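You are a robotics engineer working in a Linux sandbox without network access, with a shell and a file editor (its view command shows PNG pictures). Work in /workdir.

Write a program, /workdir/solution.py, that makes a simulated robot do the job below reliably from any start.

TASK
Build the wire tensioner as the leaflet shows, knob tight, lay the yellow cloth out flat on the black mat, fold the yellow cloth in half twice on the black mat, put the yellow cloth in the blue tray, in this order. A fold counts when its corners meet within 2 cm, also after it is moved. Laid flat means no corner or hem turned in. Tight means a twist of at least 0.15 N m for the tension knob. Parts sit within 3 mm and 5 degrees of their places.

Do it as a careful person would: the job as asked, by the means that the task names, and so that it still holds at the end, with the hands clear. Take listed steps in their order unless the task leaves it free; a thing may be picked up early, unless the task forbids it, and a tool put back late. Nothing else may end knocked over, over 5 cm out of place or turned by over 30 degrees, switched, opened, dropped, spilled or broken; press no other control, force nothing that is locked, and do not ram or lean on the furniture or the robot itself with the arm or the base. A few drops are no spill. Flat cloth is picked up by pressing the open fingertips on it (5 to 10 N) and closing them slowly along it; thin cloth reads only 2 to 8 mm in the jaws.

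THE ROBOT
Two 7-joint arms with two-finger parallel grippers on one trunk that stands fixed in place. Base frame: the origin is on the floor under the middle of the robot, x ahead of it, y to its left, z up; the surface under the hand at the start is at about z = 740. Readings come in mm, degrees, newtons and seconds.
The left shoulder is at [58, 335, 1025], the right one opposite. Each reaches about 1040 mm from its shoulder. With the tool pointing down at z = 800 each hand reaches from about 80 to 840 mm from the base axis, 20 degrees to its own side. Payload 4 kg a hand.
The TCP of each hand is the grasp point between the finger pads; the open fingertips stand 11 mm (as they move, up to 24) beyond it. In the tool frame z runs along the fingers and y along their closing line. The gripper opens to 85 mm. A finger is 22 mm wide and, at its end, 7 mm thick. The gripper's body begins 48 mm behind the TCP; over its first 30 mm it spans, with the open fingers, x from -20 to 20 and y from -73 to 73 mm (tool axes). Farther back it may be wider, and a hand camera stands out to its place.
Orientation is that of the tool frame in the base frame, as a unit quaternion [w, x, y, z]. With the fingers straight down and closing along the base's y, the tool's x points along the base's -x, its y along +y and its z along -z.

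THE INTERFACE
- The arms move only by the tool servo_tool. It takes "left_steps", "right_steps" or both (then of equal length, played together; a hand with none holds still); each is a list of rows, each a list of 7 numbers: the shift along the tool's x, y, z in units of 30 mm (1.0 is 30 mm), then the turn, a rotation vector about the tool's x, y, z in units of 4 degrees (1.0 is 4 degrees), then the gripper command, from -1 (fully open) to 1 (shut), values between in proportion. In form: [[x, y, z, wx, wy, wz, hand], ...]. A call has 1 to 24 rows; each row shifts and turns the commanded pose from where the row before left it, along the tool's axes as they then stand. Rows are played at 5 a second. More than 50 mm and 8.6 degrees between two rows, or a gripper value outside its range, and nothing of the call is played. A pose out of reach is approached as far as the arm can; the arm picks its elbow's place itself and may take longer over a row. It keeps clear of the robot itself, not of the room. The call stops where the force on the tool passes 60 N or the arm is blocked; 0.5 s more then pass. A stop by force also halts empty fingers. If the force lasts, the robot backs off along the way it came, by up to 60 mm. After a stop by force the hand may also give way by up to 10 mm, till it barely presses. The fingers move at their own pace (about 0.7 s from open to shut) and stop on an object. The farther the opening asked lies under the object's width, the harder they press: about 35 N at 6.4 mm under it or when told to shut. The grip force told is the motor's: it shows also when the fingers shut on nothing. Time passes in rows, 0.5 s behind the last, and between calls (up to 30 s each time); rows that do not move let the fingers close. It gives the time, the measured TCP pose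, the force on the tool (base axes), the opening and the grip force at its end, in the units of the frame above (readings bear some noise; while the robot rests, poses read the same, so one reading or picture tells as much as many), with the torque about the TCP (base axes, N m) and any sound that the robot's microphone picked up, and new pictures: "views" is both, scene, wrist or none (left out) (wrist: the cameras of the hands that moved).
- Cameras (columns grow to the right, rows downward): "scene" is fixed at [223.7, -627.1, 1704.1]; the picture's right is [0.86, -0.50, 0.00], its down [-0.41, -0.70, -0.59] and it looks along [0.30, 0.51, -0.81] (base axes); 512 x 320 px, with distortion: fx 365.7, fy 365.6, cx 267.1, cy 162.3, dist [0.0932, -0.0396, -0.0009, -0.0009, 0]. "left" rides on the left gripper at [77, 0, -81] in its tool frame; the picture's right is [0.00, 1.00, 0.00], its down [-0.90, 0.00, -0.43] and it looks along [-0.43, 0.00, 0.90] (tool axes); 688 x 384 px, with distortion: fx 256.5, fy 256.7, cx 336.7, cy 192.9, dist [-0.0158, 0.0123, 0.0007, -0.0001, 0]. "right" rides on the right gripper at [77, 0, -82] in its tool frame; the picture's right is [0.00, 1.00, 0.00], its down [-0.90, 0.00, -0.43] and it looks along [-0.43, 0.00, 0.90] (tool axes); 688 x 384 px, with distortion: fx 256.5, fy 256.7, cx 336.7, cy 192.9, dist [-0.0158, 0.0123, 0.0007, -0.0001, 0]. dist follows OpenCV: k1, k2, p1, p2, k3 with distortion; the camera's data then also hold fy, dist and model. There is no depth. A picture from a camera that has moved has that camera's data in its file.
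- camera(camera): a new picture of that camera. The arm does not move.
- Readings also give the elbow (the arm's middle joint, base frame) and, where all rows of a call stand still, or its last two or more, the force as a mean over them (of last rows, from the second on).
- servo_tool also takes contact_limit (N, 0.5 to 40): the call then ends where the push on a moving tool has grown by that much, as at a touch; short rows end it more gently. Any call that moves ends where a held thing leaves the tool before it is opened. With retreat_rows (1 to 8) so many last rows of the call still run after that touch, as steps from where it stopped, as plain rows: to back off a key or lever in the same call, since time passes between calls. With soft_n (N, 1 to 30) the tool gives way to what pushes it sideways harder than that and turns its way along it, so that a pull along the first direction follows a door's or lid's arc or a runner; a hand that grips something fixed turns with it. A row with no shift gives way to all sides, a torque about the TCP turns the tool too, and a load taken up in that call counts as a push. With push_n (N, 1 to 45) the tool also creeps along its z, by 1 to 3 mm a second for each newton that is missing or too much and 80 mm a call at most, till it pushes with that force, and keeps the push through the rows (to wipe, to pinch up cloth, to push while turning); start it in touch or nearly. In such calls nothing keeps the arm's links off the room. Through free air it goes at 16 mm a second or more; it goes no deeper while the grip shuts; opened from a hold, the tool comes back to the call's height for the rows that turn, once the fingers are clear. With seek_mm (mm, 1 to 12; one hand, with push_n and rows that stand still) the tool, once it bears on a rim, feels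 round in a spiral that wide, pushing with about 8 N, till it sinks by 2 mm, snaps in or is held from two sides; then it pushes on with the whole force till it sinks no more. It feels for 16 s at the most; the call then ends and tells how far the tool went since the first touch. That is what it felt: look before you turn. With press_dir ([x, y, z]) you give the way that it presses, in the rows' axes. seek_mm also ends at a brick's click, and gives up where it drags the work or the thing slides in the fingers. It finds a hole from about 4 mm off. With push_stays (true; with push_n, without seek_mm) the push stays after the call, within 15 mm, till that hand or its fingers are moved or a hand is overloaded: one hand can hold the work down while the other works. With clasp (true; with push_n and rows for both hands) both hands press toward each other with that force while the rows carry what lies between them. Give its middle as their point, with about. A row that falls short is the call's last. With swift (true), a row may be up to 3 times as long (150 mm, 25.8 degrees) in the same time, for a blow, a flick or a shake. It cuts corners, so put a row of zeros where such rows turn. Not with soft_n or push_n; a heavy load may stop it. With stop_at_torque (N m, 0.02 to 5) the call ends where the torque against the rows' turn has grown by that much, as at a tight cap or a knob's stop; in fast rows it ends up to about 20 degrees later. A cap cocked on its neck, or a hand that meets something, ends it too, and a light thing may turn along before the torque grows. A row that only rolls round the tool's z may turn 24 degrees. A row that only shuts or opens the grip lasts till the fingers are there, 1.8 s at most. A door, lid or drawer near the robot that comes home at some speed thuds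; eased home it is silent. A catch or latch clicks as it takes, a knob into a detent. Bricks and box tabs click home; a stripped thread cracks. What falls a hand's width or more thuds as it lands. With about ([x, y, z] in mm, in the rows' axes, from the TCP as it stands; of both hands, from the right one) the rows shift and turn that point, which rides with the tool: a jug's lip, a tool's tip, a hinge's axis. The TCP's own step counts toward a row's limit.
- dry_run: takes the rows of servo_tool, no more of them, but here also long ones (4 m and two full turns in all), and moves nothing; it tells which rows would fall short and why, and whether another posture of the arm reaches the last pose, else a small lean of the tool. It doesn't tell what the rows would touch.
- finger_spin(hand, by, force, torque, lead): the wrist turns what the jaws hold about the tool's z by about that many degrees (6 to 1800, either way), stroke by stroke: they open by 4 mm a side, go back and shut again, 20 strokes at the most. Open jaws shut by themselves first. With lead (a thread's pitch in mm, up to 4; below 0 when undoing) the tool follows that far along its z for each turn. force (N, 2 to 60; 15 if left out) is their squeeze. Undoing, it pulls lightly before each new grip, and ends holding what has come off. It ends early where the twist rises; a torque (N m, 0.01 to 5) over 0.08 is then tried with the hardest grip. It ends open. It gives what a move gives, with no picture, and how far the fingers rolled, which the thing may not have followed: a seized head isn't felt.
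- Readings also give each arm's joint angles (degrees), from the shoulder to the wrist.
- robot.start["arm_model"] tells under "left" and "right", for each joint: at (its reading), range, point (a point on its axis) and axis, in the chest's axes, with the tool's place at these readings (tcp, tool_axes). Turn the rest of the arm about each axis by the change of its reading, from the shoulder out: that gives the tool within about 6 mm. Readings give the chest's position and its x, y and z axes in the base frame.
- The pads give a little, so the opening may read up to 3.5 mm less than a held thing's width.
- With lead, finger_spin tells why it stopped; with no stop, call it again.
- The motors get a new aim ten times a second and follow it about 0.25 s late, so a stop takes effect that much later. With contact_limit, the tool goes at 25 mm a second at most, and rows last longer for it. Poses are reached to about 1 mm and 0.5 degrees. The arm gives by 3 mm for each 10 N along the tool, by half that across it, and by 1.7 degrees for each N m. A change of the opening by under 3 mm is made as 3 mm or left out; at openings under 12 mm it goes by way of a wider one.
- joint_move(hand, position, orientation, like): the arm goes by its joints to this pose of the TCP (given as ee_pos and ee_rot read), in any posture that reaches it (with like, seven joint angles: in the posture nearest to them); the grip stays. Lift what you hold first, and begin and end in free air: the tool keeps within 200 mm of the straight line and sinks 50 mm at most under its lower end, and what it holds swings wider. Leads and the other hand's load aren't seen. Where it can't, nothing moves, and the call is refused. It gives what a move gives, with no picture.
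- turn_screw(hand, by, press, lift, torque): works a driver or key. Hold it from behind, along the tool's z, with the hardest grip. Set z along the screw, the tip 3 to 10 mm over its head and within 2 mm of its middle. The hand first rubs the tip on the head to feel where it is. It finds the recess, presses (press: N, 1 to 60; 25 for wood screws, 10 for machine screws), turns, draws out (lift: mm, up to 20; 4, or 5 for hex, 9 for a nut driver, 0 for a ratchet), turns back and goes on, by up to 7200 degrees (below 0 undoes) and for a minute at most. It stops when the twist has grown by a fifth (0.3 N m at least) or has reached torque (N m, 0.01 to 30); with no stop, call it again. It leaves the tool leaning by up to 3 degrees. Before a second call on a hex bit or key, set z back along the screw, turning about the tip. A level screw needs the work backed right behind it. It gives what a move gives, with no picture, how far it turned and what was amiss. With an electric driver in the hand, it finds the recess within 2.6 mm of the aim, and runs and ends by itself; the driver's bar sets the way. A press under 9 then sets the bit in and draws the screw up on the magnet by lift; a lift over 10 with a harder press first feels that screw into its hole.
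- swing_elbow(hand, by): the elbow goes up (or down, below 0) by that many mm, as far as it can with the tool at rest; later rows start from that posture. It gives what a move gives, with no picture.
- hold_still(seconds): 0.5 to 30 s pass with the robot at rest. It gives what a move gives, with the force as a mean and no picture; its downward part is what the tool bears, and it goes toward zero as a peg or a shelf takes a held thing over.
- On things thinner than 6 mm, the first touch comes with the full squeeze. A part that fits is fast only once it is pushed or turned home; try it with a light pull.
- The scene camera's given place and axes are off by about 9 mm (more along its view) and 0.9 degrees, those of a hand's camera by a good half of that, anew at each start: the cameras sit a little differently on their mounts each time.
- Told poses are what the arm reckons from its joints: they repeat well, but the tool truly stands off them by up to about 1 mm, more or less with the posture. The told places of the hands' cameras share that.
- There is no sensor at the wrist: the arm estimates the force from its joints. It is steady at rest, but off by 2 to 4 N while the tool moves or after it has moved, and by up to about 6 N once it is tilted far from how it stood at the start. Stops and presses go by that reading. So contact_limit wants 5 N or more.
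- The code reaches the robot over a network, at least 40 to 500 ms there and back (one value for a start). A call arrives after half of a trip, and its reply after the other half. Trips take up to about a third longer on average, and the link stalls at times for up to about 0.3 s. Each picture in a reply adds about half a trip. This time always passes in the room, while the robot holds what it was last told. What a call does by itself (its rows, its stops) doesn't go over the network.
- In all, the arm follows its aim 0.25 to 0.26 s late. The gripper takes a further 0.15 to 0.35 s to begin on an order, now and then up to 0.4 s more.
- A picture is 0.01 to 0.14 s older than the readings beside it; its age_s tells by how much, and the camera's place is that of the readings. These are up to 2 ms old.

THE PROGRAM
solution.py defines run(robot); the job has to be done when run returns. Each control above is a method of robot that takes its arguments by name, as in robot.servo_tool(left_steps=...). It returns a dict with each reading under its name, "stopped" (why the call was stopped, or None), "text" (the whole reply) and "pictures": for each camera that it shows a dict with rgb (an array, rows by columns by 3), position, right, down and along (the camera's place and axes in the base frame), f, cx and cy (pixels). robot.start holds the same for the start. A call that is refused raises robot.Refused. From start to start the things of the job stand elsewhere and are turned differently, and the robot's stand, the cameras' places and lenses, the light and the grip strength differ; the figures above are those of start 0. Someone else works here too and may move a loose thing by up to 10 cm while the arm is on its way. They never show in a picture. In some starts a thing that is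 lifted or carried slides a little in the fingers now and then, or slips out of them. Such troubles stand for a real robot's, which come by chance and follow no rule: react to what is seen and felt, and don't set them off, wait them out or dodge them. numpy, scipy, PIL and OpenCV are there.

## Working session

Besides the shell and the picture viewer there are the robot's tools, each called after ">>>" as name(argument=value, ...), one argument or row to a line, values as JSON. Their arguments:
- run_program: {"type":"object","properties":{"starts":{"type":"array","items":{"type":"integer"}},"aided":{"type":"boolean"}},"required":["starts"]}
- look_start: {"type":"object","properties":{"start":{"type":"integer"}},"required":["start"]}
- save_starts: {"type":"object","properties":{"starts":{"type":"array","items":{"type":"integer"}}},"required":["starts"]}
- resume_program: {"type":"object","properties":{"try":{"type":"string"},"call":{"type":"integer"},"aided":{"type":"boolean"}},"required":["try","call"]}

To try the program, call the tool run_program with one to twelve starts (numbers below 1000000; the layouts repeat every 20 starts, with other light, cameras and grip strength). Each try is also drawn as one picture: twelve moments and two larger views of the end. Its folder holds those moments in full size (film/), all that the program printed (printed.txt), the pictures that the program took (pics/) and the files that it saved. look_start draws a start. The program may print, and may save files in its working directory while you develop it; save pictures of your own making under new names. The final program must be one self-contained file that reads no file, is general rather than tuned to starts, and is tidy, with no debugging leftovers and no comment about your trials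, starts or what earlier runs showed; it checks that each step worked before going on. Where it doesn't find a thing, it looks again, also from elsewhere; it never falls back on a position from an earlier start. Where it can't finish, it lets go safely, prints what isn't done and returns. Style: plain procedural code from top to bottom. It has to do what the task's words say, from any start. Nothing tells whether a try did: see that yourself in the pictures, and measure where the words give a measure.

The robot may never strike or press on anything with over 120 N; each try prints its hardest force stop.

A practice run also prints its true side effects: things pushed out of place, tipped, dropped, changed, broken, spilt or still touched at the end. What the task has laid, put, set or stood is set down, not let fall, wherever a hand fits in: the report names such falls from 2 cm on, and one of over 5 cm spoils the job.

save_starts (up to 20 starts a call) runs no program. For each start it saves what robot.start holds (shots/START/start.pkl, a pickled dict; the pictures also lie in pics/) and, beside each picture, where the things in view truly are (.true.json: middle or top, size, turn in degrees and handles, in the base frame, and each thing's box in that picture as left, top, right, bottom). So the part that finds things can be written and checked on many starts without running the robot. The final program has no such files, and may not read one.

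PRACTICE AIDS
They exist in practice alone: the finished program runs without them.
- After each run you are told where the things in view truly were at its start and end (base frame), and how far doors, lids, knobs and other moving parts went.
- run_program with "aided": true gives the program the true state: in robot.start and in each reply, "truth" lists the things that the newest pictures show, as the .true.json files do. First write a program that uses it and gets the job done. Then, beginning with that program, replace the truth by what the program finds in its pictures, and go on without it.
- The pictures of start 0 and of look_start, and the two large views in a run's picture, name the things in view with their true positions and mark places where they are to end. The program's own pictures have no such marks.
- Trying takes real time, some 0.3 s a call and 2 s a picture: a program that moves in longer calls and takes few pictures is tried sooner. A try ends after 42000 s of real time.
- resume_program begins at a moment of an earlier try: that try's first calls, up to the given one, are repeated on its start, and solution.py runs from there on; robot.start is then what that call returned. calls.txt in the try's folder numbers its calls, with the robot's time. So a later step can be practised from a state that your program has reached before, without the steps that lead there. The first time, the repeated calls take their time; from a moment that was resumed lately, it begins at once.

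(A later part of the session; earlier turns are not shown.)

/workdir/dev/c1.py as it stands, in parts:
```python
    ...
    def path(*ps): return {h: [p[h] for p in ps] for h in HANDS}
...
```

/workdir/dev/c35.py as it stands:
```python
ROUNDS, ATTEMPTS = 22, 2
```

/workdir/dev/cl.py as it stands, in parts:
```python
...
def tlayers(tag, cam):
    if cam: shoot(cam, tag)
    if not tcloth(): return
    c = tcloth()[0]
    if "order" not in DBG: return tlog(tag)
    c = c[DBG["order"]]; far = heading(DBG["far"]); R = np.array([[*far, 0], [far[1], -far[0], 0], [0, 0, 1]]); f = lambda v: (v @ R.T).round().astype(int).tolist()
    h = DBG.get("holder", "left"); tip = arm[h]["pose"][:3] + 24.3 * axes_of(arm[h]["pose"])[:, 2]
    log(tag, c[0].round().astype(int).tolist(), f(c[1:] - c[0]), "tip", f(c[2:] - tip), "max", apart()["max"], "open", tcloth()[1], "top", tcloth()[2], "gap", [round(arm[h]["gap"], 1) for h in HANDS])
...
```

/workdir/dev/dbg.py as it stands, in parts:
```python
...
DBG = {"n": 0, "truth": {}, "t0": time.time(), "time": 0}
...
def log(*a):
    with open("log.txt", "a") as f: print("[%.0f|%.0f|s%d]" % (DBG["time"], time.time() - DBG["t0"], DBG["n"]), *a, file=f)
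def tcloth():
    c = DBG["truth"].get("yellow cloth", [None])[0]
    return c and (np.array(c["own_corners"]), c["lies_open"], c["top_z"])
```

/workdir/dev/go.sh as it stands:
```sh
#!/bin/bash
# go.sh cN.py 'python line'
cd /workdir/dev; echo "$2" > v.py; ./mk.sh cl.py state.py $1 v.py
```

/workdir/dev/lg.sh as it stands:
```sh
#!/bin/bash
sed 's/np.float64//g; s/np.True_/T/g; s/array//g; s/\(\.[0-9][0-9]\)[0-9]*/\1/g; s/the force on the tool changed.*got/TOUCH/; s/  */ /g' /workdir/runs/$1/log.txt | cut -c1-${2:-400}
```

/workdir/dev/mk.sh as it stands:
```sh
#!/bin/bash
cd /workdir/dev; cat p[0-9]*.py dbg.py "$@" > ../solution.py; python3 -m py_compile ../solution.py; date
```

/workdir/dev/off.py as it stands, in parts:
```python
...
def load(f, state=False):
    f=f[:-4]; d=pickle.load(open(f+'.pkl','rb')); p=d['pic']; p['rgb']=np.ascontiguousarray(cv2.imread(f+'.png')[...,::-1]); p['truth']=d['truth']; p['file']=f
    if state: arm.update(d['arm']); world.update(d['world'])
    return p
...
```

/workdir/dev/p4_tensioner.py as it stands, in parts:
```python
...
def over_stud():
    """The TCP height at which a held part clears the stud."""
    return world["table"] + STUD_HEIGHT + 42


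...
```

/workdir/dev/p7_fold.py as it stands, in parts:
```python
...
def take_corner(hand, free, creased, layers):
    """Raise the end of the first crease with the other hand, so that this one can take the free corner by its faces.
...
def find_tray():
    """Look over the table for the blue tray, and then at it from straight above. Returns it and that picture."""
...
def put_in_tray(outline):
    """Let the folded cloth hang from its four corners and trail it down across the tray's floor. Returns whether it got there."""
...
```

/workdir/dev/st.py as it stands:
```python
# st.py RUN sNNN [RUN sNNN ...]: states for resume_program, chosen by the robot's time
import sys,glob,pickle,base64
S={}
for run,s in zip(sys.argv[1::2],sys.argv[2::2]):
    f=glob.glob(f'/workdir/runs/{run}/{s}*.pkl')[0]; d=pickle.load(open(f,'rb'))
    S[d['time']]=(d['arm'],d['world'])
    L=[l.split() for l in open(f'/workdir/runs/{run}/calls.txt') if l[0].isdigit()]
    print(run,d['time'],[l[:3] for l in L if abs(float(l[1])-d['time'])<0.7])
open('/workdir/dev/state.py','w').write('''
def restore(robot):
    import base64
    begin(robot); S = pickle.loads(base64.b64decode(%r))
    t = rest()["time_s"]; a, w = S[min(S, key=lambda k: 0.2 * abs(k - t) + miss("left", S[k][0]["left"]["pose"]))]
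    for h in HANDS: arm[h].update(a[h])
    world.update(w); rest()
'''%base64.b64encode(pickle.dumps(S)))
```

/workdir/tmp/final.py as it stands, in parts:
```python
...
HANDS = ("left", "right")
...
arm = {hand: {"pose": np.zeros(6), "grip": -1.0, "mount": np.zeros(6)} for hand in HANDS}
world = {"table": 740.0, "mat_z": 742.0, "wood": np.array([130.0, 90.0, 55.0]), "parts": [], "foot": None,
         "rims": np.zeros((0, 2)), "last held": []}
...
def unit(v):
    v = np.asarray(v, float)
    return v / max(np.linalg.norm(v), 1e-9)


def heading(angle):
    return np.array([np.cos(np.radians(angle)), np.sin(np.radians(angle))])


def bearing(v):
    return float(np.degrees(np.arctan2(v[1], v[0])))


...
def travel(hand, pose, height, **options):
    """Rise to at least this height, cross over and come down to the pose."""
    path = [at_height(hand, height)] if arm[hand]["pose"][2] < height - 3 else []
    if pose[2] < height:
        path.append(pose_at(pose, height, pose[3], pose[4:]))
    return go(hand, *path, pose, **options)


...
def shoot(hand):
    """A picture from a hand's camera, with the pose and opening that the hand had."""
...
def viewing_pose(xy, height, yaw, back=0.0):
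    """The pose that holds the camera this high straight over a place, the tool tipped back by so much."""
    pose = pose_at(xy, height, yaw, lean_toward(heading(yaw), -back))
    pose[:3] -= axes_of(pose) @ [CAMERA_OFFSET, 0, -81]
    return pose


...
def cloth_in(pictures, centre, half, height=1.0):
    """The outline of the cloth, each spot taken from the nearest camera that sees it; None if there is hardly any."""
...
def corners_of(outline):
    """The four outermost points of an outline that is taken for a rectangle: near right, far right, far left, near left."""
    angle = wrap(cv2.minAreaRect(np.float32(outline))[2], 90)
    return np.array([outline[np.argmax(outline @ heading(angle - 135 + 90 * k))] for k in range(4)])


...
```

```bash
cd /workdir/dev; for s in 67 69 72 73 74; do echo == $s; ./lg.sh 076_start$s 210 | awk '/FOLD2/{p=1} p{print} /TRAY/{if(p) exit}' | grep -v -E "tray \{|folded\?" | head -24; done
```

```text
== 67
[766|1375|s80] FOLD2 [607, -63, 743] [[6, 5, 2], [6, 11, 1], [4, -3, 16]] tip [[57, -20, -259], [55, -34, -244]] max 20 open 0.28 top 766.0 gap [85.3, 85.3]
[800|1398|s84] clamp [607, -63, 743] [[5, 5, 1], [7, 10, 3], [4, -3, 9]] tip [[30, 17, -3], [27, 4, 3]] max 14 open 0.28 top 766.0 gap [85.3, 0.0]
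[812|1437|s84] edge 3.7
[812|1445|s86] clamped [607, -63, 743] [[5, 5, 1], [6, 10, 3], [3, -3, 9]] tip [[30, 16, -3], [27, 3, 3]] max 14 open 0.24 top 783.0 gap [3.7, 0.0]
[822|1487|s87] raised [609, -60, 743] [[5, 5, 5], [4, 11, 7], [6, -3, 13]] tip [[0, -116, -131], [3, -130, -125]] max 15 open 0.21 top 859.0 gap [3.7, 84.7]
[829|1526|s88] under [609, -60, 743] [[5, 5, 5], [4, 11, 7], [6, -3, 13]] tip [[67, 27, -4], [70, 13, 2]] max 15 open 0.21 top 859.0 gap [3.7, 71.7]
[834|1554|s89] slid [619, -47, 746] [[4, 8, 13], [4, 12, 18], [3, -1, 18]] tip [[50, 34, 4], [49, 21, 4]] max 22 open 0.21 top 859.0 gap [3.7, 30.3]
[836|1570|s90] shut [617, -34, 766] [[-1, 8, 11], [0, 11, 16], [-4, 1, 11]] tip [[44, 13, 27], [40, 3, 22]] max 19 open 0.2 top 855.0 gap [3.7, 4.4]
[862|1714|s92] laid [578, 346, 766] [[-4, 6, 13], [-5, 7, 19], [-2, -2, 13]] tip [[28, 34, 30], [31, 24, 24]] max 21 open 0.25 top 792.0 gap [85.3, 4.1]
[864|1725|s93] opened [578, 344, 762] [[-1, 4, 14], [-2, 6, 17], [4, -7, 12]] tip [[28, 43, 20], [33, 30, 15]] max 18 open 0.26 top 790.0 gap [85.3, 24.5]
[868|1738|s94] off [584, 341, 745] [[-5, 9, 1], [-5, 10, 3], [-2, -2, 8]] tip [[-9, 5, -14], [-6, -8, -9]] max 14 open 0.27 top 767.0 gap [85.3, 24.5]
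[876|1744|s95] TRAY [584, 341, 745] [[-5, 9, 1], [-5, 10, 3], [-2, -2, 8]] tip [[286, -732, -287], [290, -745, -282]] max 14 open 0.27 top 767.0 gap [85.3, 24.5]
== 69
[702|1372|s87] FOLD2 [596, -159, 744] [[-7, -6, -1], [2, -10, 7], [2, -5, 1]] tip [[158, -35, -251], [158, -30, -257]] max 13 open 0.28 top 765.0 gap [85.3, 84.7]
[726|1389|s90] clamp [596, -159, 744] [[-7, -6, -1], [3, -10, 4], [3, -5, 4]] tip [[30, 11, -1], [30, 16, -1]] max 11 open 0.28 top 765.0 gap [85.3, 0.0]
[738|1425|s90] edge 4.9
[738|1427|s92] clamped [596, -159, 744] [[-7, -6, -1], [3, -10, 4], [3, -5, 4]] tip [[30, 11, -1], [30, 16, -1]] max 11 open 0.25 top 781.0 gap [4.9, 0.0]
[745|1455|s93] raised [593, -158, 747] [[-2, -7, -1], [5, -11, 3], [3, -5, -1]] tip [[-11, -119, -131], [-12, -113, -135]] max 12 open 0.21 top 860.0 gap [4.9, 84.7]
[752|1483|s94] under [593, -158, 747] [[-2, -7, -1], [5, -11, 3], [3, -5, -1]] tip [[72, 17, -4], [71, 23, -8]] max 12 open 0.21 top 860.0 gap [4.9, 71.3]
[755|1504|s95] slid [602, -150, 760] [[-3, -7, -6], [3, -13, 0], [2, -5, -2]] tip [[53, 24, 0], [53, 32, -2]] max 13 open 0.21 top 860.0 gap [4.9, 29.9]
[758|1522|s96] shut [594, -136, 779] [[-2, -3, -7], [-5, -13, 1], [2, -4, -1]] tip [[36, 2, 26], [43, 11, 24]] max 13 open 0.18 top 859.0 gap [4.9, 4.9]
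[782|1668|s98] laid [429, 243, 783] [[0, -3, -8], [5, -7, -4], [3, -1, -2]] tip [[27, 29, 24], [25, 34, 26]] max 9 open 0.24 top 797.0 gap [84.7, 4.3]
[784|1680|s99] opened [426, 238, 777] [[2, -5, -7], [13, -10, -3], [8, -1, -2]] tip [[29, 36, 18], [24, 45, 19]] max 17 open 0.25 top 791.0 gap [84.7, 23.5]
[787|1692|s100] off [435, 233, 756] [[1, -5, -11], [6, -9, -1], [4, -2, 2]] tip [[-8, -4, -4], [-10, 4, -1]] max 14 open 0.27 top 769.0 gap [84.7, 23.5]
[795|1700|s101] TRAY [435, 231, 745] [[2, -7, 0], [6, -10, 6], [4, -2, 1]] tip [[124, -662, -286], [122, -653, -291]] max 13 open 0.27 top 768.0 gap [84.7, 23.5]
== 72
[898|1672|s94] FOLD2 [596, -71, 743] [[0, -6, 2], [-2, 6, 7], [-5, -8, 6]] tip [[101, -8, -252], [98, -21, -253]] max 14 open 0.28 top 770.0 gap [84.8, 85.1]
[931|1697|s98] clamp [596, -71, 743] [[0, -6, 1], [-2, 5, 6], [-5, -8, 6]] tip [[26, 20, 0], [23, 7, 0]] max 13 open 0.28 top 770.0 gap [84.8, 0.0]
[942|1740|s98] edge 8.3
[942|1744|s100] clamped [596, -71, 743] [[0, -6, 1], [-2, 5, 6], [-5, -8, 6]] tip [[26, 20, 1], [23, 7, 1]] max 13 open 0.23 top 780.0 gap [8.3, 0.0]
[950|1778|s101] raised [607, -52, 743] [[-11, -9, 2], [-12, 3, 7], [-21, -14, 6]] tip [[11, -133, -131], [1, -150, -132]] max 26 open 0.21 top 832.0 gap [5.8, 85.1]
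[958|1810|s102] under [607, -52, 743] [[-11, -9, 2], [-12, 3, 8], [-21, -14, 6]] tip [[60, 20, -3], [51, 3, -5]] max 26 open 0.21 top 832.0 gap [5.8, 73.3]
[963|1831|s103] slid [621, -34, 747] [[-13, -6, 8], [-9, -2, 21], [-23, -14, 15]] tip [[45, 26, 8], [31, 14, 2]] max 31 open 0.22 top 832.0 gap [5.8, 30.1]
[965|1844|s104] shut [612, -39, 753] [[-4, -17, 12], [-2, -14, 28], [-14, -21, 14]] tip [[42, 9, 27], [29, 3, 13]] max 32 open 0.21 top 831.0 gap [5.8, 4.8]
[991|1945|s106] laid [482, 334, 759] [[3, -17, 9], [5, -16, 26], [0, -26, 10]] tip [[28, 29, 30], [22, 20, 14]] max 31 open 0.24 top 793.0 gap [85.1, 4.5]
[993|1955|s107] opened [493, 336, 756] [[-7, -15, 7], [-6, -10, 22], [-11, -25, 12]] tip [[24, 42, 19], [19, 27, 9]] max 29 open 0.25 top 791.0 gap [85.1, 23.7]
[996|1967|s108] off [502, 339, 745] [[-13, -8, 2], [-19, 4, 7], [-19, -18, 6]] tip [[-13, 4, -10], [-13, -17, -11]] max 26 open 0.26 top 775.0 gap [85.1, 23.7]
[1006|1974|s109] TRAY [502, 339, 745] [[-13, -8, 2], [-19, 4, 7], [-19, -18, 6]] tip [[208, -739, -288], [208, -760, -289]] max 26 open 0.26 top 775.0 gap [85.1, 23.7]
== 73
[820|1417|s113] FOLD2 [605, -38, 743] [[1, -1, 2], [6, -9, 3], [12, -19, 4]] tip [[163, 26, -257], [169, 16, -256]] max 22 open 0.27 top 771.0 gap [85.2, 84.8]
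[834|1426|s116] VIEW [[611, -17, 747], [608, -28, 746], [606, -37, 745], [605, -38, 743]] 0.27 771.0 [85.2, 84.8]
[834|1426|s116] choice 0.26 0 0.07 False None
[845|1438|s116] !! stopped in row 5 (left hand): the held thing left the tool; the commanded pose is now the measured one
[849|1451|s116] pinched [('left', 3.2, ([427., 19., 769., 169., 0., -1.]))]
[863|1509|s118] VIEW [[442, 123, 744], [410, 191, 744], [413, 177, 743], [499, 90, 743]] 0.29 787.0 [84.8, 84.8]
[863|1509|s118] choice 0.29 0 0.12 False None
[882|1558|s118] pinched [('left', 2.8, ([464., 140., 768., 41., -0., -1.]))]
[900|1608|s120] VIEW [[602, 266, 748], [452, 120, 743], [205, 55, 753], [407, 106, 743]] 0.48 771.0 [85.2, 84.8]
[900|1608|s120] choice 0.43 0 0.02 True (False, 64, (1.0), 240, False)
[911|1625|s120] !! stopped in row 9 (right hand): the held thing left the tool; the commanded pose is now the measured one
[914|1636|s120] pinched [('left', 2.8, ([590., 240., 766., 56., 0., -0.])), ('right', 2.8, ([ 228., 62., 766., -164., -1., -1.]))]
[919|1656|s120] taut 202 202 190 [((2.2), 2.8), ((2.6), 2.4)]
[919|1656|s120] span 448 240 240
[933|1708|s122] VIEW [[580, 336, 752], [393, 132, 743], [574, -122, 748], [385, 68, 753]] 0.53 766.0 [85.2, 85.2]
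[933|1708|s122] choice 0.51 0 0.19 False (True, -48, (-1.0), 340.0, False)
[945|1727|s122] pinched [('left', 2.8, ([433., 36., 767., 230., -0., -0.])), ('right', 2.8, ([572., -86., 766., -94., 0., -0.]))]
[951|1748|s122] taut 93 94 171 [((-1.1), 2.8), ((3.7), 2.8)]
[951|1748|s122] span 267 340.0 340.0
[965|1786|s124] VIEW [[627, 246, 751], [505, 24, 743], [277, -9, 743], [293, 269, 749]] 0.81 778.0 [85.2, 85.2]
[965|1786|s124] choice 0.77 0 0.51 False (True, 93, (-1.0), 300.0, True)
[977|1805|s124] pinched [('left', 2.4, ([609., 190., 769., 162., 0., -0.])), ('right', 2.4, ([ 294., 214., 768., -184., 1., -0.]))]
[1000|1863|s126] VIEW [[295, 279, 750], [583, 279, 744], [585, -52, 746], [294, -42, 748]] 0.95 755.0 [85.2, 85.2]
[1000|1863|s126] true open 0.95 top 13 short [12, 9, 9, 19]
== 74
[721|1276|s90] FOLD2 [606, -143, 743] [[1, -6, 1], [1, 6, 1], [5, -9, 7]] tip [[47, 8, -258], [51, -8, -252]] max 17 open 0.28 top 770.0 gap [85.2, 85.2]
[744|1295|s93] clamp [606, -142, 743] [[1, -5, 1], [1, 7, 3], [5, -7, 6]] tip [[30, 16, -2], [34, 1, 1]] max 15 open 0.28 top 770.0 gap [85.2, 0.0]
[756|1338|s93] edge 7.2
[756|1340|s95] clamped [606, -142, 743] [[1, -5, 1], [1, 7, 2], [5, -7, 6]] tip [[30, 16, -3], [34, 1, 1]] max 16 open 0.24 top 782.0 gap [7.2, 0.0]
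[764|1369|s96] raised [606, -134, 743] [[-8, -6, 2], [-10, 7, 1], [-3, -7, 4]] tip [[-19, -121, -137], [-12, -135, -134]] max 16 open 0.21 top 849.0 gap [4.3, 85.2]
[770|1391|s97] under [606, -134, 743] [[-8, -6, 2], [-10, 7, 1], [-3, -7, 4]] tip [[57, 21, -10], [64, 7, -7]] max 16 open 0.21 top 849.0 gap [4.3, 72.0]
[774|1406|s98] slid [616, -113, 743] [[-11, -4, 5], [-8, 9, 9], [-5, -5, 6]] tip [[47, 27, -7], [49, 13, -10]] max 15 open 0.21 top 850.0 gap [4.3, 30.0]
[776|1415|s99] shut [612, -112, 743] [[-12, -8, 19], [-7, -4, 30], [-8, -12, 21]] tip [[42, 4, 20], [41, -4, 11]] max 31 open 0.19 top 847.0 gap [4.3, 4.8]
[798|1507|s101] laid [596, 302, 752] [[9, -17, 12], [12, -12, 24], [15, -18, 15]] tip [[32, 27, 21], [36, 21, 12]] max 29 open 0.24 top 789.0 gap [85.2, 4.0]
[800|1517|s102] opened [599, 307, 749] [[7, -13, 12], [7, -3, 20], [13, -13, 13]] tip [[30, 39, 12], [35, 29, 5]] max 23 open 0.24 top 785.0 gap [84.8, 24.0]
[802|1529|s103] off [630, 290, 745] [[5, -16, 11], [7, -4, 17], [13, -20, 11]] tip [[15, 17, 2], [21, 2, -4]] max 26 open 0.26 top 775.0 gap [84.8, 24.0]
[811|1538|s104] TRAY [628, 291, 745] [[6, -16, 11], [9, -4, 16], [16, -20, 12]] tip [[347, -688, -271], [354, -704, -275]] max 28 open 0.26 top 775.0 gap [85.2, 24.0]
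```

```bash
cd /workdir/dev; ls ../runs/076*/*FOLD2_c*.png ../runs/076*/*TRAY_c*.png | sed 's/.*runs.//' | tr '\n' ' '; cat zs.py; cat mont.py; cat full.py; ./mk.sh cl.py c35.py
```

```text
076_start67/s081_r_FOLD2_c0.png 076_start67/s082_r_FOLD2_c1.png 076_start67/s083_r_FOLD2_c2.png 076_start67/s096_l_TRAY_c1.png 076_start67/s097_l_TRAY_c2.png 076_start69/s088_r_FOLD2_c0.png 076_start69/s089_r_FOLD2_c1.png 076_start69/s102_l_TRAY_c1.png 076_start69/s103_l_TRAY_c2.png 076_start71/s087_r_FOLD2_c0.png 076_start71/s088_r_FOLD2_c1.png 076_start71/s089_r_FOLD2_c2.png 076_start71/s102_l_TRAY_c1.png 076_start71/s103_l_TRAY_c2.png 076_start71/s164_r_FOLD2_c0.png 076_start71/s165_r_FOLD2_c1.png 076_start72/s095_r_FOLD2_c0.png 076_start72/s096_r_FOLD2_c1.png 076_start72/s097_r_FOLD2_c2.png 076_start72/s110_l_TRAY_c1.png 076_start72/s111_l_TRAY_c2.png 076_start73/s114_r_FOLD2_c1.png 076_start73/s145_r_FOLD2_c1.png 076_start73/s163_l_TRAY_c0.png 076_start73/s164_l_TRAY_c1.png 076_start73/s165_l_TRAY_c2.png 076_start74/s091_r_FOLD2_c0.png 076_start74/s092_r_FOLD2_c1.png 076_start74/s105_l_TRAY_c1.png # zs.py RUN[,RUN] cols half zoom names...: pictures cropped round the true corners
exec(open('/workdir/dev/off.py').read())
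ims=[]; H=int(sys.argv[3]); Z=float(sys.argv[4])
for run in sys.argv[1].split(','):
  for f in sorted(glob.glob(f'/workdir/runs/{run}*/s[0-9]*.png')):
    if any(o in os.path.basename(f) for o in sys.argv[5:]):
        p=load(f,True)
        if 'yellow cloth' not in p['truth']: continue
        c=np.array(p['truth']['yellow cloth'][0]['own_corners']); q=project(p,c); m=np.median(q,0).astype(int)
        im=bgr(cv2.resize(cv2.getRectSubPix(p['rgb'],(2*H,2*H),tuple(map(float,np.clip(m,0,(687,383))))),None,fx=Z,fy=Z,interpolation=cv2.INTER_CUBIC))
        for k in q: cv2.circle(im,tuple(int(v) for v in (k-np.clip(m,0,(687,383))+H)*Z),2,(255,0,255),-1)
        cv2.putText(im,f.split('runs/')[1].replace('_start',' ')[:-4],(3,14),0,0.45,(0,255,255),1); ims.append(im)
mont(ims,'/workdir/tmp/m.png',int(sys.argv[2]))
import sys, cv2, numpy as np
def mont(files, out, cols=2, scale=1.0, rot=False, crop=None):
    ims=[]
    for f in files:
        im=cv2.imread(f) if isinstance(f,str) else f
        if crop: im=im[crop[1]:crop[3],crop[0]:crop[2]]
        if rot: im=im[::-1,::-1]
        im=cv2.resize(im,None,fx=scale,fy=scale,interpolation=cv2.INTER_CUBIC if scale>1 else cv2.INTER_AREA)
        if isinstance(f,str): cv2.putText(im,f.split('/')[-1][:-4],(3,14),0,0.5,(0,255,255),1)
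        ims.append(im)
    H=max(i.shape[0] for i in ims); W=max(i.shape[1] for i in ims)
    ims=[cv2.copyMakeBorder(i,0,H-i.shape[0],0,W-i.shape[1],cv2.BORDER_CONSTANT) for i in ims]
    while len(ims)%cols: ims.append(np.zeros_like(ims[0]))
    cv2.imwrite(out,np.vstack([np.hstack(ims[r:r+cols]) for r in range(0,len(ims),cols)]))
if __name__=='__main__':
    import argparse
    a=argparse.ArgumentParser(); a.add_argument('files',nargs='+'); a.add_argument('-o',default='/workdir/tmp/m.png'); a.add_argument('-c',type=int,default=2); a.add_argument('-s',type=float,default=1); a.add_argument('-r',action='store_true'); a.add_argument('--crop',type=int,nargs=4)
    a=a.parse_args(); mont(a.files,a.o,a.c,a.s,a.r,a.crop)
# full.py RUN cols scale names...: whole pictures
exec(open('/workdir/dev/off.py').read())
ims=[]; sc=float(sys.argv[3])
for run in sys.argv[1].split(','):
  for f in sorted(glob.glob(f'/workdir/runs/{run}/s[0-9]*.png')):
    if any(o in os.path.basename(f) for o in sys.argv[4:]):
        im=cv2.resize(cv2.imread(f),None,fx=sc,fy=sc,interpolation=cv2.INTER_CUBIC if sc>1 else cv2.INTER_AREA); cv2.putText(im,run[:3]+run[9:]+' '+os.path.basename(f)[:-4],(3,14),0,0.5,(0,255,255),1); ims.append(im)
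mont(ims,'/workdir/tmp/m.png',int(sys.argv[2]))
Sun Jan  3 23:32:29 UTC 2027
```

```bash
cd /workdir/dev; python3 zs.py 076_start67,076_start69,076_start72,076_start74 5 55 2.8 FOLD2_c TRAY_c
```

```text
(no output)
```

View /workdir/tmp/m.png

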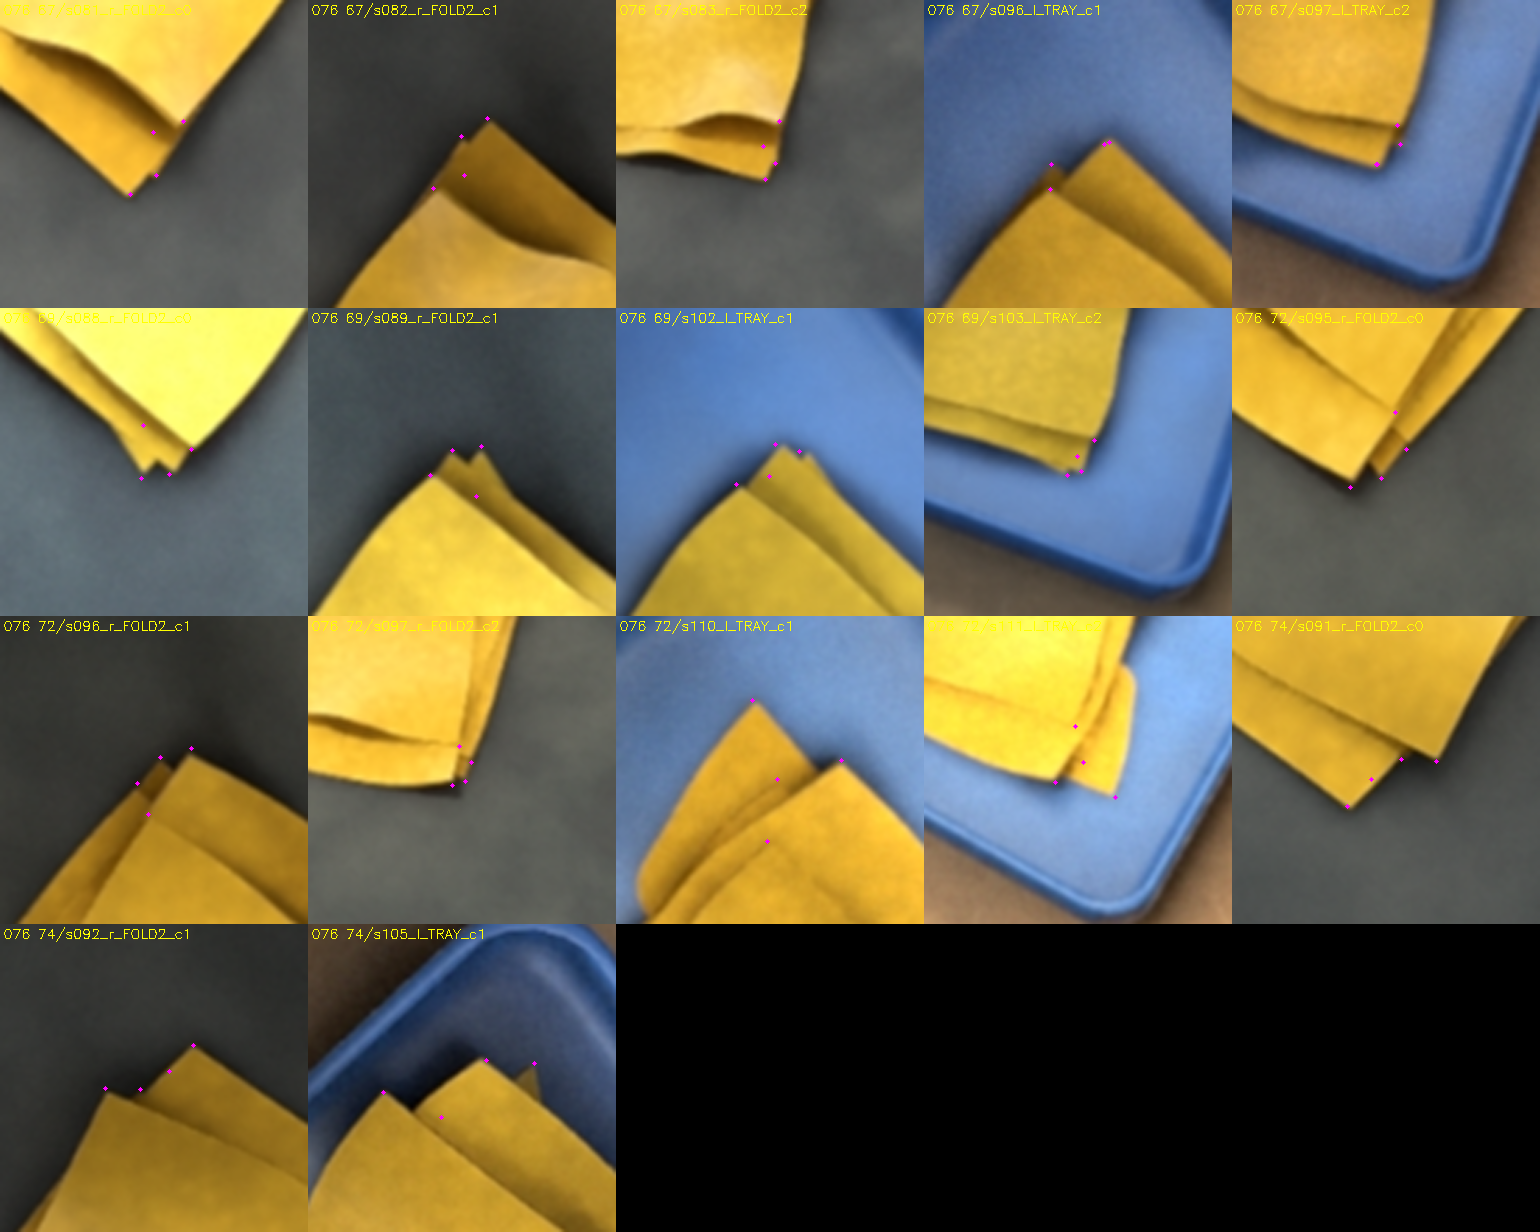

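```bash
cd /workdir/dev; python3 - <<'EOF'
exec(open('/workdir/dev/off.py').read())
p=load('/workdir/runs/076_start67/s096_l_TRAY_c1.png',True); print(p['truth']['yellow cloth'])
import collections
# all pictures with a packet in view, camera near above the stack
n=collections.Counter()
for f in sorted(glob.glob('/workdir/runs/0[3-7]*/s[0-9]*.pkl')):
    d=pickle.load(open(f,'rb')); c=d['truth'].get('yellow cloth')
    if not c: continue
    k=np.array(c[0]['own_corners']); s=max(np.linalg.norm(a-b) for a in k for b in k)
    if s<45 and c[0]['top_z']<785:
        pos=d['pic']['position']; m=k.mean(0); h=pos[2]-m[2]; o=np.linalg.norm(pos[:2]-m[:2])
        if h<230 and o<0.6*h: n[(f.split('/')[-2][:3],os.path.basename(f)[7:-4])]+=1
print(n)
EOF
```

```text
[{'name': 'yellow cloth', 'centre': [504.0, 409.0, 751.0], 'corners': [[580.0, 330.0, 748.0], [567.0, 501.0, 755.0], [419.0, 479.0, 745.0], [445.0, 317.0, 751.0]], 'top_z': 767.0, 'own_corners': [[580.0, 331.0, 746.0], [584.0, 341.0, 745.0], [582.0, 343.0, 753.0], [580.0, 330.0, 748.0]], 'lies_open': 0.27}]
Counter({('048', 'stack'): 38, ('076', 'FOLD2_c1'): 7, ('076', 'FOLD2_c0'): 5, ('076', 'opened'): 4, ('076', 'TRAY_c1'): 4, ('059', 'ironed'): 3, ('076', 'FOLD2_c2'): 3, ('076', 'TRAY_c2'): 3, ('057', 'hover'): 1, ('065', 'open'): 1, ('066', 'open'): 1, ('067', 'lean'): 1, ('070', 'down'): 1, ('070', 'gap25'): 1, ('070', 'lift100'): 1, ('070', 'back40'): 1, ('070', 'back80'): 1, ('076', 'lean'): 1})
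```

```bash
cd /workdir/dev; grep -h " edge " ../runs/07[1-6]*/log.txt | awk '{printf "%s ", $3}'; echo; grep -H " edge " ../runs/075*/log.txt; grep "^134 " ../runs/068_start62/calls.txt; grep FOLD2 ../runs/068_start62/log.txt | cut -c1-60; grep FOLD2 ../runs/076_start73/log.txt | cut -c1-100
```

```text
[594, 10.3 7.2 11.3 2.4 3.7 2.3 4.9 2.3 7.9 2.9 4.3 7.6 7.6 2.6 8.3 2.8 2.4 3.2 4.0 6.8 7.2 
../runs/075_start62/log.txt:[301|41|s3] edge 11.3
134 283.3 s camera
[283|180|s12] FOLD2 [584, -117, 743] [[1, 12, 2], [8, 2, 2],
[820|1417|s113] FOLD2 [605, -38, 743] [[1, -1, 2], [6, -9, 3], [12, -19, 4]] tip [[163, 26, -257], [
[1110|2151|s144] FOLD2 [597, -19, 743] [[4, 7, 5], [6, -7, 2], [11, -10, 7]] tip [[160, -1, -258], [
```

```bash
cd /workdir/dev; python3 st.py 076_start72 s094 076_start74 s090 068_start62 s012 076_start67 s080 076_start69 s087 076_start73 s144
cat > c38.py <<'EOF'
def name_packet(outline, order=None):
    c = tcloth()[0]; DBG["order"] = order or [1, 0, 3, 2]; k = corners_of(outline); DBG["far"] = bearing(k[1] - k[0]); DBG["holder"] = "right"
def by_l1(first, second):
    c = tcloth()[0]; a = int(np.argmin(np.linalg.norm(c - first, axis=1)))
    b = {0: 1, 1: 0, 2: 3, 3: 2}[a]; near = lambda i: {0: 3, 3: 0, 1: 2, 2: 1}[i]
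    return [a, b, near(b), near(a)]
L1 = [(596, -71, 743), (606, -143, 743), (584, -117, 743), (607, -63, 743), (596, -159, 744), (597, -19, 743)]
def side_look(outline, tag):
    c = corners_of(outline); far = unit(c[1] - c[0]); out = heading(bearing(far) - 90); arm["right"]["grip"] = -1.0
    travel("right", viewing_pose(c[0] + 20 * far + 130 * out, world["table"] + 170, bearing(out), 60), over_stud(), step=48, within=15); shoot("right", tag)
def grip4(outline):
    c = corners_of(outline); log(take_corner("right", c[1], c[0], 4))
def tray_job(outline):
    log("PUT", put_in_tray(outline)); find_tray(); tlayers("TRAY", None)
def run(robot):
    global outline
    restore(robot); log("V", V)
    outline = cloth_in([shoot(h) for h in HANDS], world["mat"]["middle"], 330); c = tcloth()[0]
    first = min(L1, key=lambda q: np.linalg.norm(c - q, axis=1).min()); name_packet(outline, by_l1(first, None)); tlayers("start", None)
    exec(V, globals())
EOF
./go.sh c38.py 'V = "side_look(outline,\"before\"); LIFT[4].update(depth=30,height=82,shift=26,top=90); grip4(outline)"'
```

```text
076_start72 898.2 [['463', '898.2', 's'], ['464', '898.5', 's']]
076_start74 721.3 [['402', '721.3', 's'], ['403', '721.4', 's'], ['404', '721.5', 's']]
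068_start62 283.0 [['132', '283.0', 's'], ['133', '283.1', 's'], ['134', '283.3', 's']]
076_start67 766.1 [['381', '766.1', 's'], ['382', '766.5', 's']]
076_start69 701.9 [['402', '701.9', 's'], ['403', '702.0', 's'], ['404', '702.1', 's']]
076_start73 1109.5 [['616', '1109.5', 's'], ['617', '1109.6', 's'], ['618', '1109.8', 's']]
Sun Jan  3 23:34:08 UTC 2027
```

>>> resume_program(
  try="076_start72",
  call=464,
  aided=true,
)

```text
start 72: the program ran to its end; ended at 931 s after 18 calls; force stops 0; side effects: none; picture: runs/079_start72/film.png
truly, at the start (base frame, mm): tensioner foot middle [411.0, -223.0, 791.0], turned -16.0 degrees; pressure disc middle [368.0, -351.0, 744.0], turned -94.0 degrees; felt pad middle [426.0, -445.0, 745.0], turned -41.0 degrees; felt pad middle [451.0, -339.0, 745.0], turned -40.0 degrees; pressure disc middle [633.0, -401.0, 744.0], turned -124.0 degrees; buffer sleeve middle [563.0, -366.0, 751.0], turned 67.0 degrees; thrust collar middle [556.0, -221.0, 744.0], turned -55.0 degrees; tension knob middle [513.0, -309.0, 748.0], turned 173.0 degrees; yellow cloth middle [759.0, 366.0, 760.0], its own corners [[760.0, 447.0, 781.0], [656.0, 399.0, 745.0], [736.0, 269.0, 776.0], [841.0, 322.0, 745.0]], 25% lying open; black mat top [495.0, 50.0, 742.0], turned -90.0 degrees; tray top [417.0, 417.0, 744.0], turned -96.0 degrees; blue tray middle [417.0, 417.0, 752.0], turned -96.0 degrees
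truly, at the end (base frame, mm): tensioner foot middle [411.0, -223.0, 791.0], turned -15.0 degrees; pressure disc middle [411.0, -223.0, 766.0], turned -90.0 degrees; felt pad middle [411.0, -222.0, 775.0], turned -32.0 degrees; pressure disc middle [411.0, -223.0, 794.0], turned -110.0 degrees; buffer sleeve middle [411.0, -222.0, 809.0], turned 71.0 degrees; tension knob middle [411.0, -223.0, 837.0], turned 140.0 degrees; yellow cloth middle [500.0, -23.0, 748.0], its own corners [[593.0, -79.0, 743.0], [592.0, -72.0, 744.0], [592.0, -86.0, 748.0], [580.0, -63.0, 748.0]], 27% lying open; black mat top [495.0, 50.0, 742.0], turned -90.0 degrees; tray top [417.0, 418.0, 744.0], turned -96.0 degrees; tensioner leaflet middle [862.0, -350.0, 873.0], turned -89.0 degrees
```

>>> resume_program(
  try="076_start74",
  call=404,
  aided=true,
)

```text
start 74: the program ran to its end; ended at 752 s after 18 calls; force stops 0; side effects: none; picture: runs/080_start74/film.png
truly, at the start (base frame, mm): tensioner foot middle [469.0, -342.0, 791.0], turned -137.0 degrees; pressure disc middle [577.0, -414.0, 744.0], turned 88.0 degrees; felt pad middle [513.0, -531.0, 745.0], turned 113.0 degrees; felt pad middle [735.0, -361.0, 745.0], turned 47.0 degrees; pressure disc middle [594.0, -339.0, 744.0], turned -137.0 degrees; buffer sleeve middle [679.0, -408.0, 751.0], turned -51.0 degrees; thrust collar middle [675.0, -245.0, 744.0], turned 8.0 degrees; tension knob middle [735.0, -263.0, 748.0], turned -120.0 degrees; yellow cloth middle [756.0, 369.0, 760.0], its own corners [[794.0, 441.0, 781.0], [679.0, 446.0, 745.0], [692.0, 293.0, 776.0], [810.0, 292.0, 745.0]], 25% lying open; black mat top [595.0, 0.0, 742.0], turned -90.0 degrees; tray top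 [526.0, 374.0, 744.0], turned -86.0 degrees; blue tray middle [526.0, 374.0, 752.0], turned -86.0 degrees
truly, at the end (base frame, mm): tensioner foot middle [470.0, -342.0, 791.0], turned -137.0 degrees; pressure disc middle [471.0, -342.0, 766.0], turned 85.0 degrees; pressure disc middle [470.0, -342.0, 794.0], turned -135.0 degrees; tension knob middle [470.0, -342.0, 837.0], turned -165.0 degrees; yellow cloth middle [513.0, -97.0, 748.0], its own corners [[612.0, -132.0, 743.0], [612.0, -126.0, 745.0], [609.0, -146.0, 745.0], [603.0, -127.0, 749.0]], 28% lying open; black mat top [595.0, 0.0, 742.0], turned -90.0 degrees; tensioner leaflet middle [935.0, -347.0, 873.0], turned -82.0 degrees
```

>>> resume_program(
  try="068_start62",
  call=134,
  aided=true,
)

```text
start 62: the program ran to its end; ended at 325 s after 26 calls; force stops 0; side effects: tn cloth is still touched; picture: runs/081_start62/film.png
truly, at the start (base frame, mm): tensioner foot middle [730.0, -352.0, 791.0], turned -84.0 degrees; pressure disc middle [565.0, -306.0, 744.0], turned -170.0 degrees; felt pad middle [549.0, -450.0, 745.0], turned -151.0 degrees; felt pad middle [720.0, -216.0, 745.0], turned -149.0 degrees; pressure disc middle [447.0, -293.0, 744.0], turned -89.0 degrees; buffer sleeve middle [615.0, -361.0, 751.0], turned -172.0 degrees; thrust collar middle [632.0, -200.0, 744.0], turned -26.0 degrees; tension knob middle [371.0, -294.0, 748.0], turned -21.0 degrees; yellow cloth middle [722.0, 377.0, 760.0], its own corners [[750.0, 453.0, 781.0], [636.0, 443.0, 745.0], [669.0, 293.0, 776.0], [785.0, 308.0, 745.0]], 25% lying open; black mat top [545.0, 50.0, 742.0], turned -90.0 degrees; tray top [473.0, 447.0, 744.0], turned -84.0 degrees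; blue tray middle [473.0, 447.0, 752.0], turned -84.0 degrees
truly, at the end (base frame, mm): tensioner foot middle [730.0, -352.0, 791.0], turned -84.0 degrees; felt pad middle [549.0, -450.0, 745.0], turned -151.0 degrees; felt pad middle [720.0, -216.0, 745.0], turned -149.0 degrees; pressure disc middle [447.0, -293.0, 744.0], turned -89.0 degrees; buffer sleeve middle [615.0, -361.0, 751.0], turned -172.0 degrees; tension knob middle [371.0, -294.0, 748.0], turned -21.0 degrees; yellow cloth middle [521.0, -48.0, 773.0], its own corners [[596.0, -116.0, 772.0], [588.0, -114.0, 756.0], [574.0, -112.0, 773.0], [594.0, -107.0, 771.0]], 18% lying open; black mat top [545.0, 50.0, 742.0], turned -90.0 degrees; tray top [473.0, 447.0, 744.0], turned -84.0 degrees
```

```bash
cd /workdir/dev; for r in 079_start72 080_start74 081_start62; do ./lg.sh $r 190 | tail -n +2; done; python3 full.py 079_start72,080_start74,081_start62 3 0.75 before edge clamped
```

```text
[901|1628|s2] start [596, -71, 743] [[1, -6, 2], [-3, 5, 7], [-4, -8, 6]] tip [[101, 9, -252], [100, -5, -253]] max 14 open 0.28 top 770.0 gap [84.8, 85.1]
[913|1640|s4] clamp [596, -71, 743] [[1, -6, 1], [-2, 4, 5], [-4, -8, 5]] tip [[24, 23, 0], [23, 10, 0]] max 13 open 0.28 top 770.0 gap [84.8, 0.0]
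[923|1683|s4] edge 3.8
[923|1690|s6] clamped [596, -71, 743] [[1, -6, 1], [-2, 4, 5], [-4, -8, 5]] tip [[24, 23, 0], [23, 10, 0]] max 13 open 0.24 top 771.0 gap [3.8, 0.0]
[931|1735|s6] False
[724|1228|s2] start [606, -143, 743] [[3, -5, 1], [-1, 6, 1], [8, -7, 7]] tip [[42, 22, -259], [51, 9, -253]] max 17 open 0.28 top 770.0 gap [85.2, 85.2]
[734|1237|s4] clamp [606, -142, 743] [[2, -4, 1], [-1, 7, 3], [7, -5, 6]] tip [[23, 25, -3], [32, 13, 0]] max 15 open 0.28 top 770.0 gap [85.2, 0.0]
[744|1269|s4] edge 2.9
[744|1271|s6] clamped [605, -143, 743] [[4, -5, 1], [0, 8, 2], [7, -5, 5]] tip [[23, 26, -3], [31, 13, 0]] max 15 open 0.24 top 777.0 gap [2.9, 0.0]
[752|1294|s6] False
[286|531|s2] start [584, -117, 743] [[1, 12, 2], [8, 2, 2], [1, -1, 15]] tip [[48, 25, -259], [41, 23, -246]] max 18 open 0.28 top 763.0 gap [85.2, 85.2]
[296|541|s4] clamp [584, -117, 742] [[1, 12, 1], [8, 2, 2], [2, 2, 8]] tip [[31, 15, -4], [25, 15, 2]] max 13 open 0.28 top 763.0 gap [85.2, 0.0]
[305|581|s4] edge 4.3
[305|584|s6] clamped [584, -117, 742] [[1, 12, 1], [8, 2, 2], [2, 2, 8]] tip [[31, 14, -4], [25, 15, 2]] max 13 open 0.23 top 775.0 gap [4.3, 0.0]
[312|621|s7] raised [583, -123, 744] [[2, 11, 1], [8, 1, 2], [-5, -6, 21]] tip [[37, -114, -135], [24, -121, -116]] max 27 open 0.18 top 861.0 gap [3.6, 85.2]
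[319|654|s8] under [583, -123, 744] [[2, 11, 1], [8, 1, 2], [-6, -6, 21]] tip [[63, 38, -9], [50, 31, 10]] max 28 open 0.18 top 861.0 gap [3.6, 72.0]
[323|673|s9] slid [593, -117, 747] [[4, 11, 7], [6, 2, 5], [-9, -5, 24]] tip [[42, 38, -7], [27, 31, 12]] max 27 open 0.19 top 861.0 gap [3.6, 30.5]
[325|684|s10] shut [588, -114, 756] [[8, 3, 16], [6, -7, 15], [-14, -3, 17]] tip [[38, 15, 20], [18, 19, 22]] max 22 open 0.18 top 858.0 gap [3.6, 6.0]
[325|684|s10] True
```

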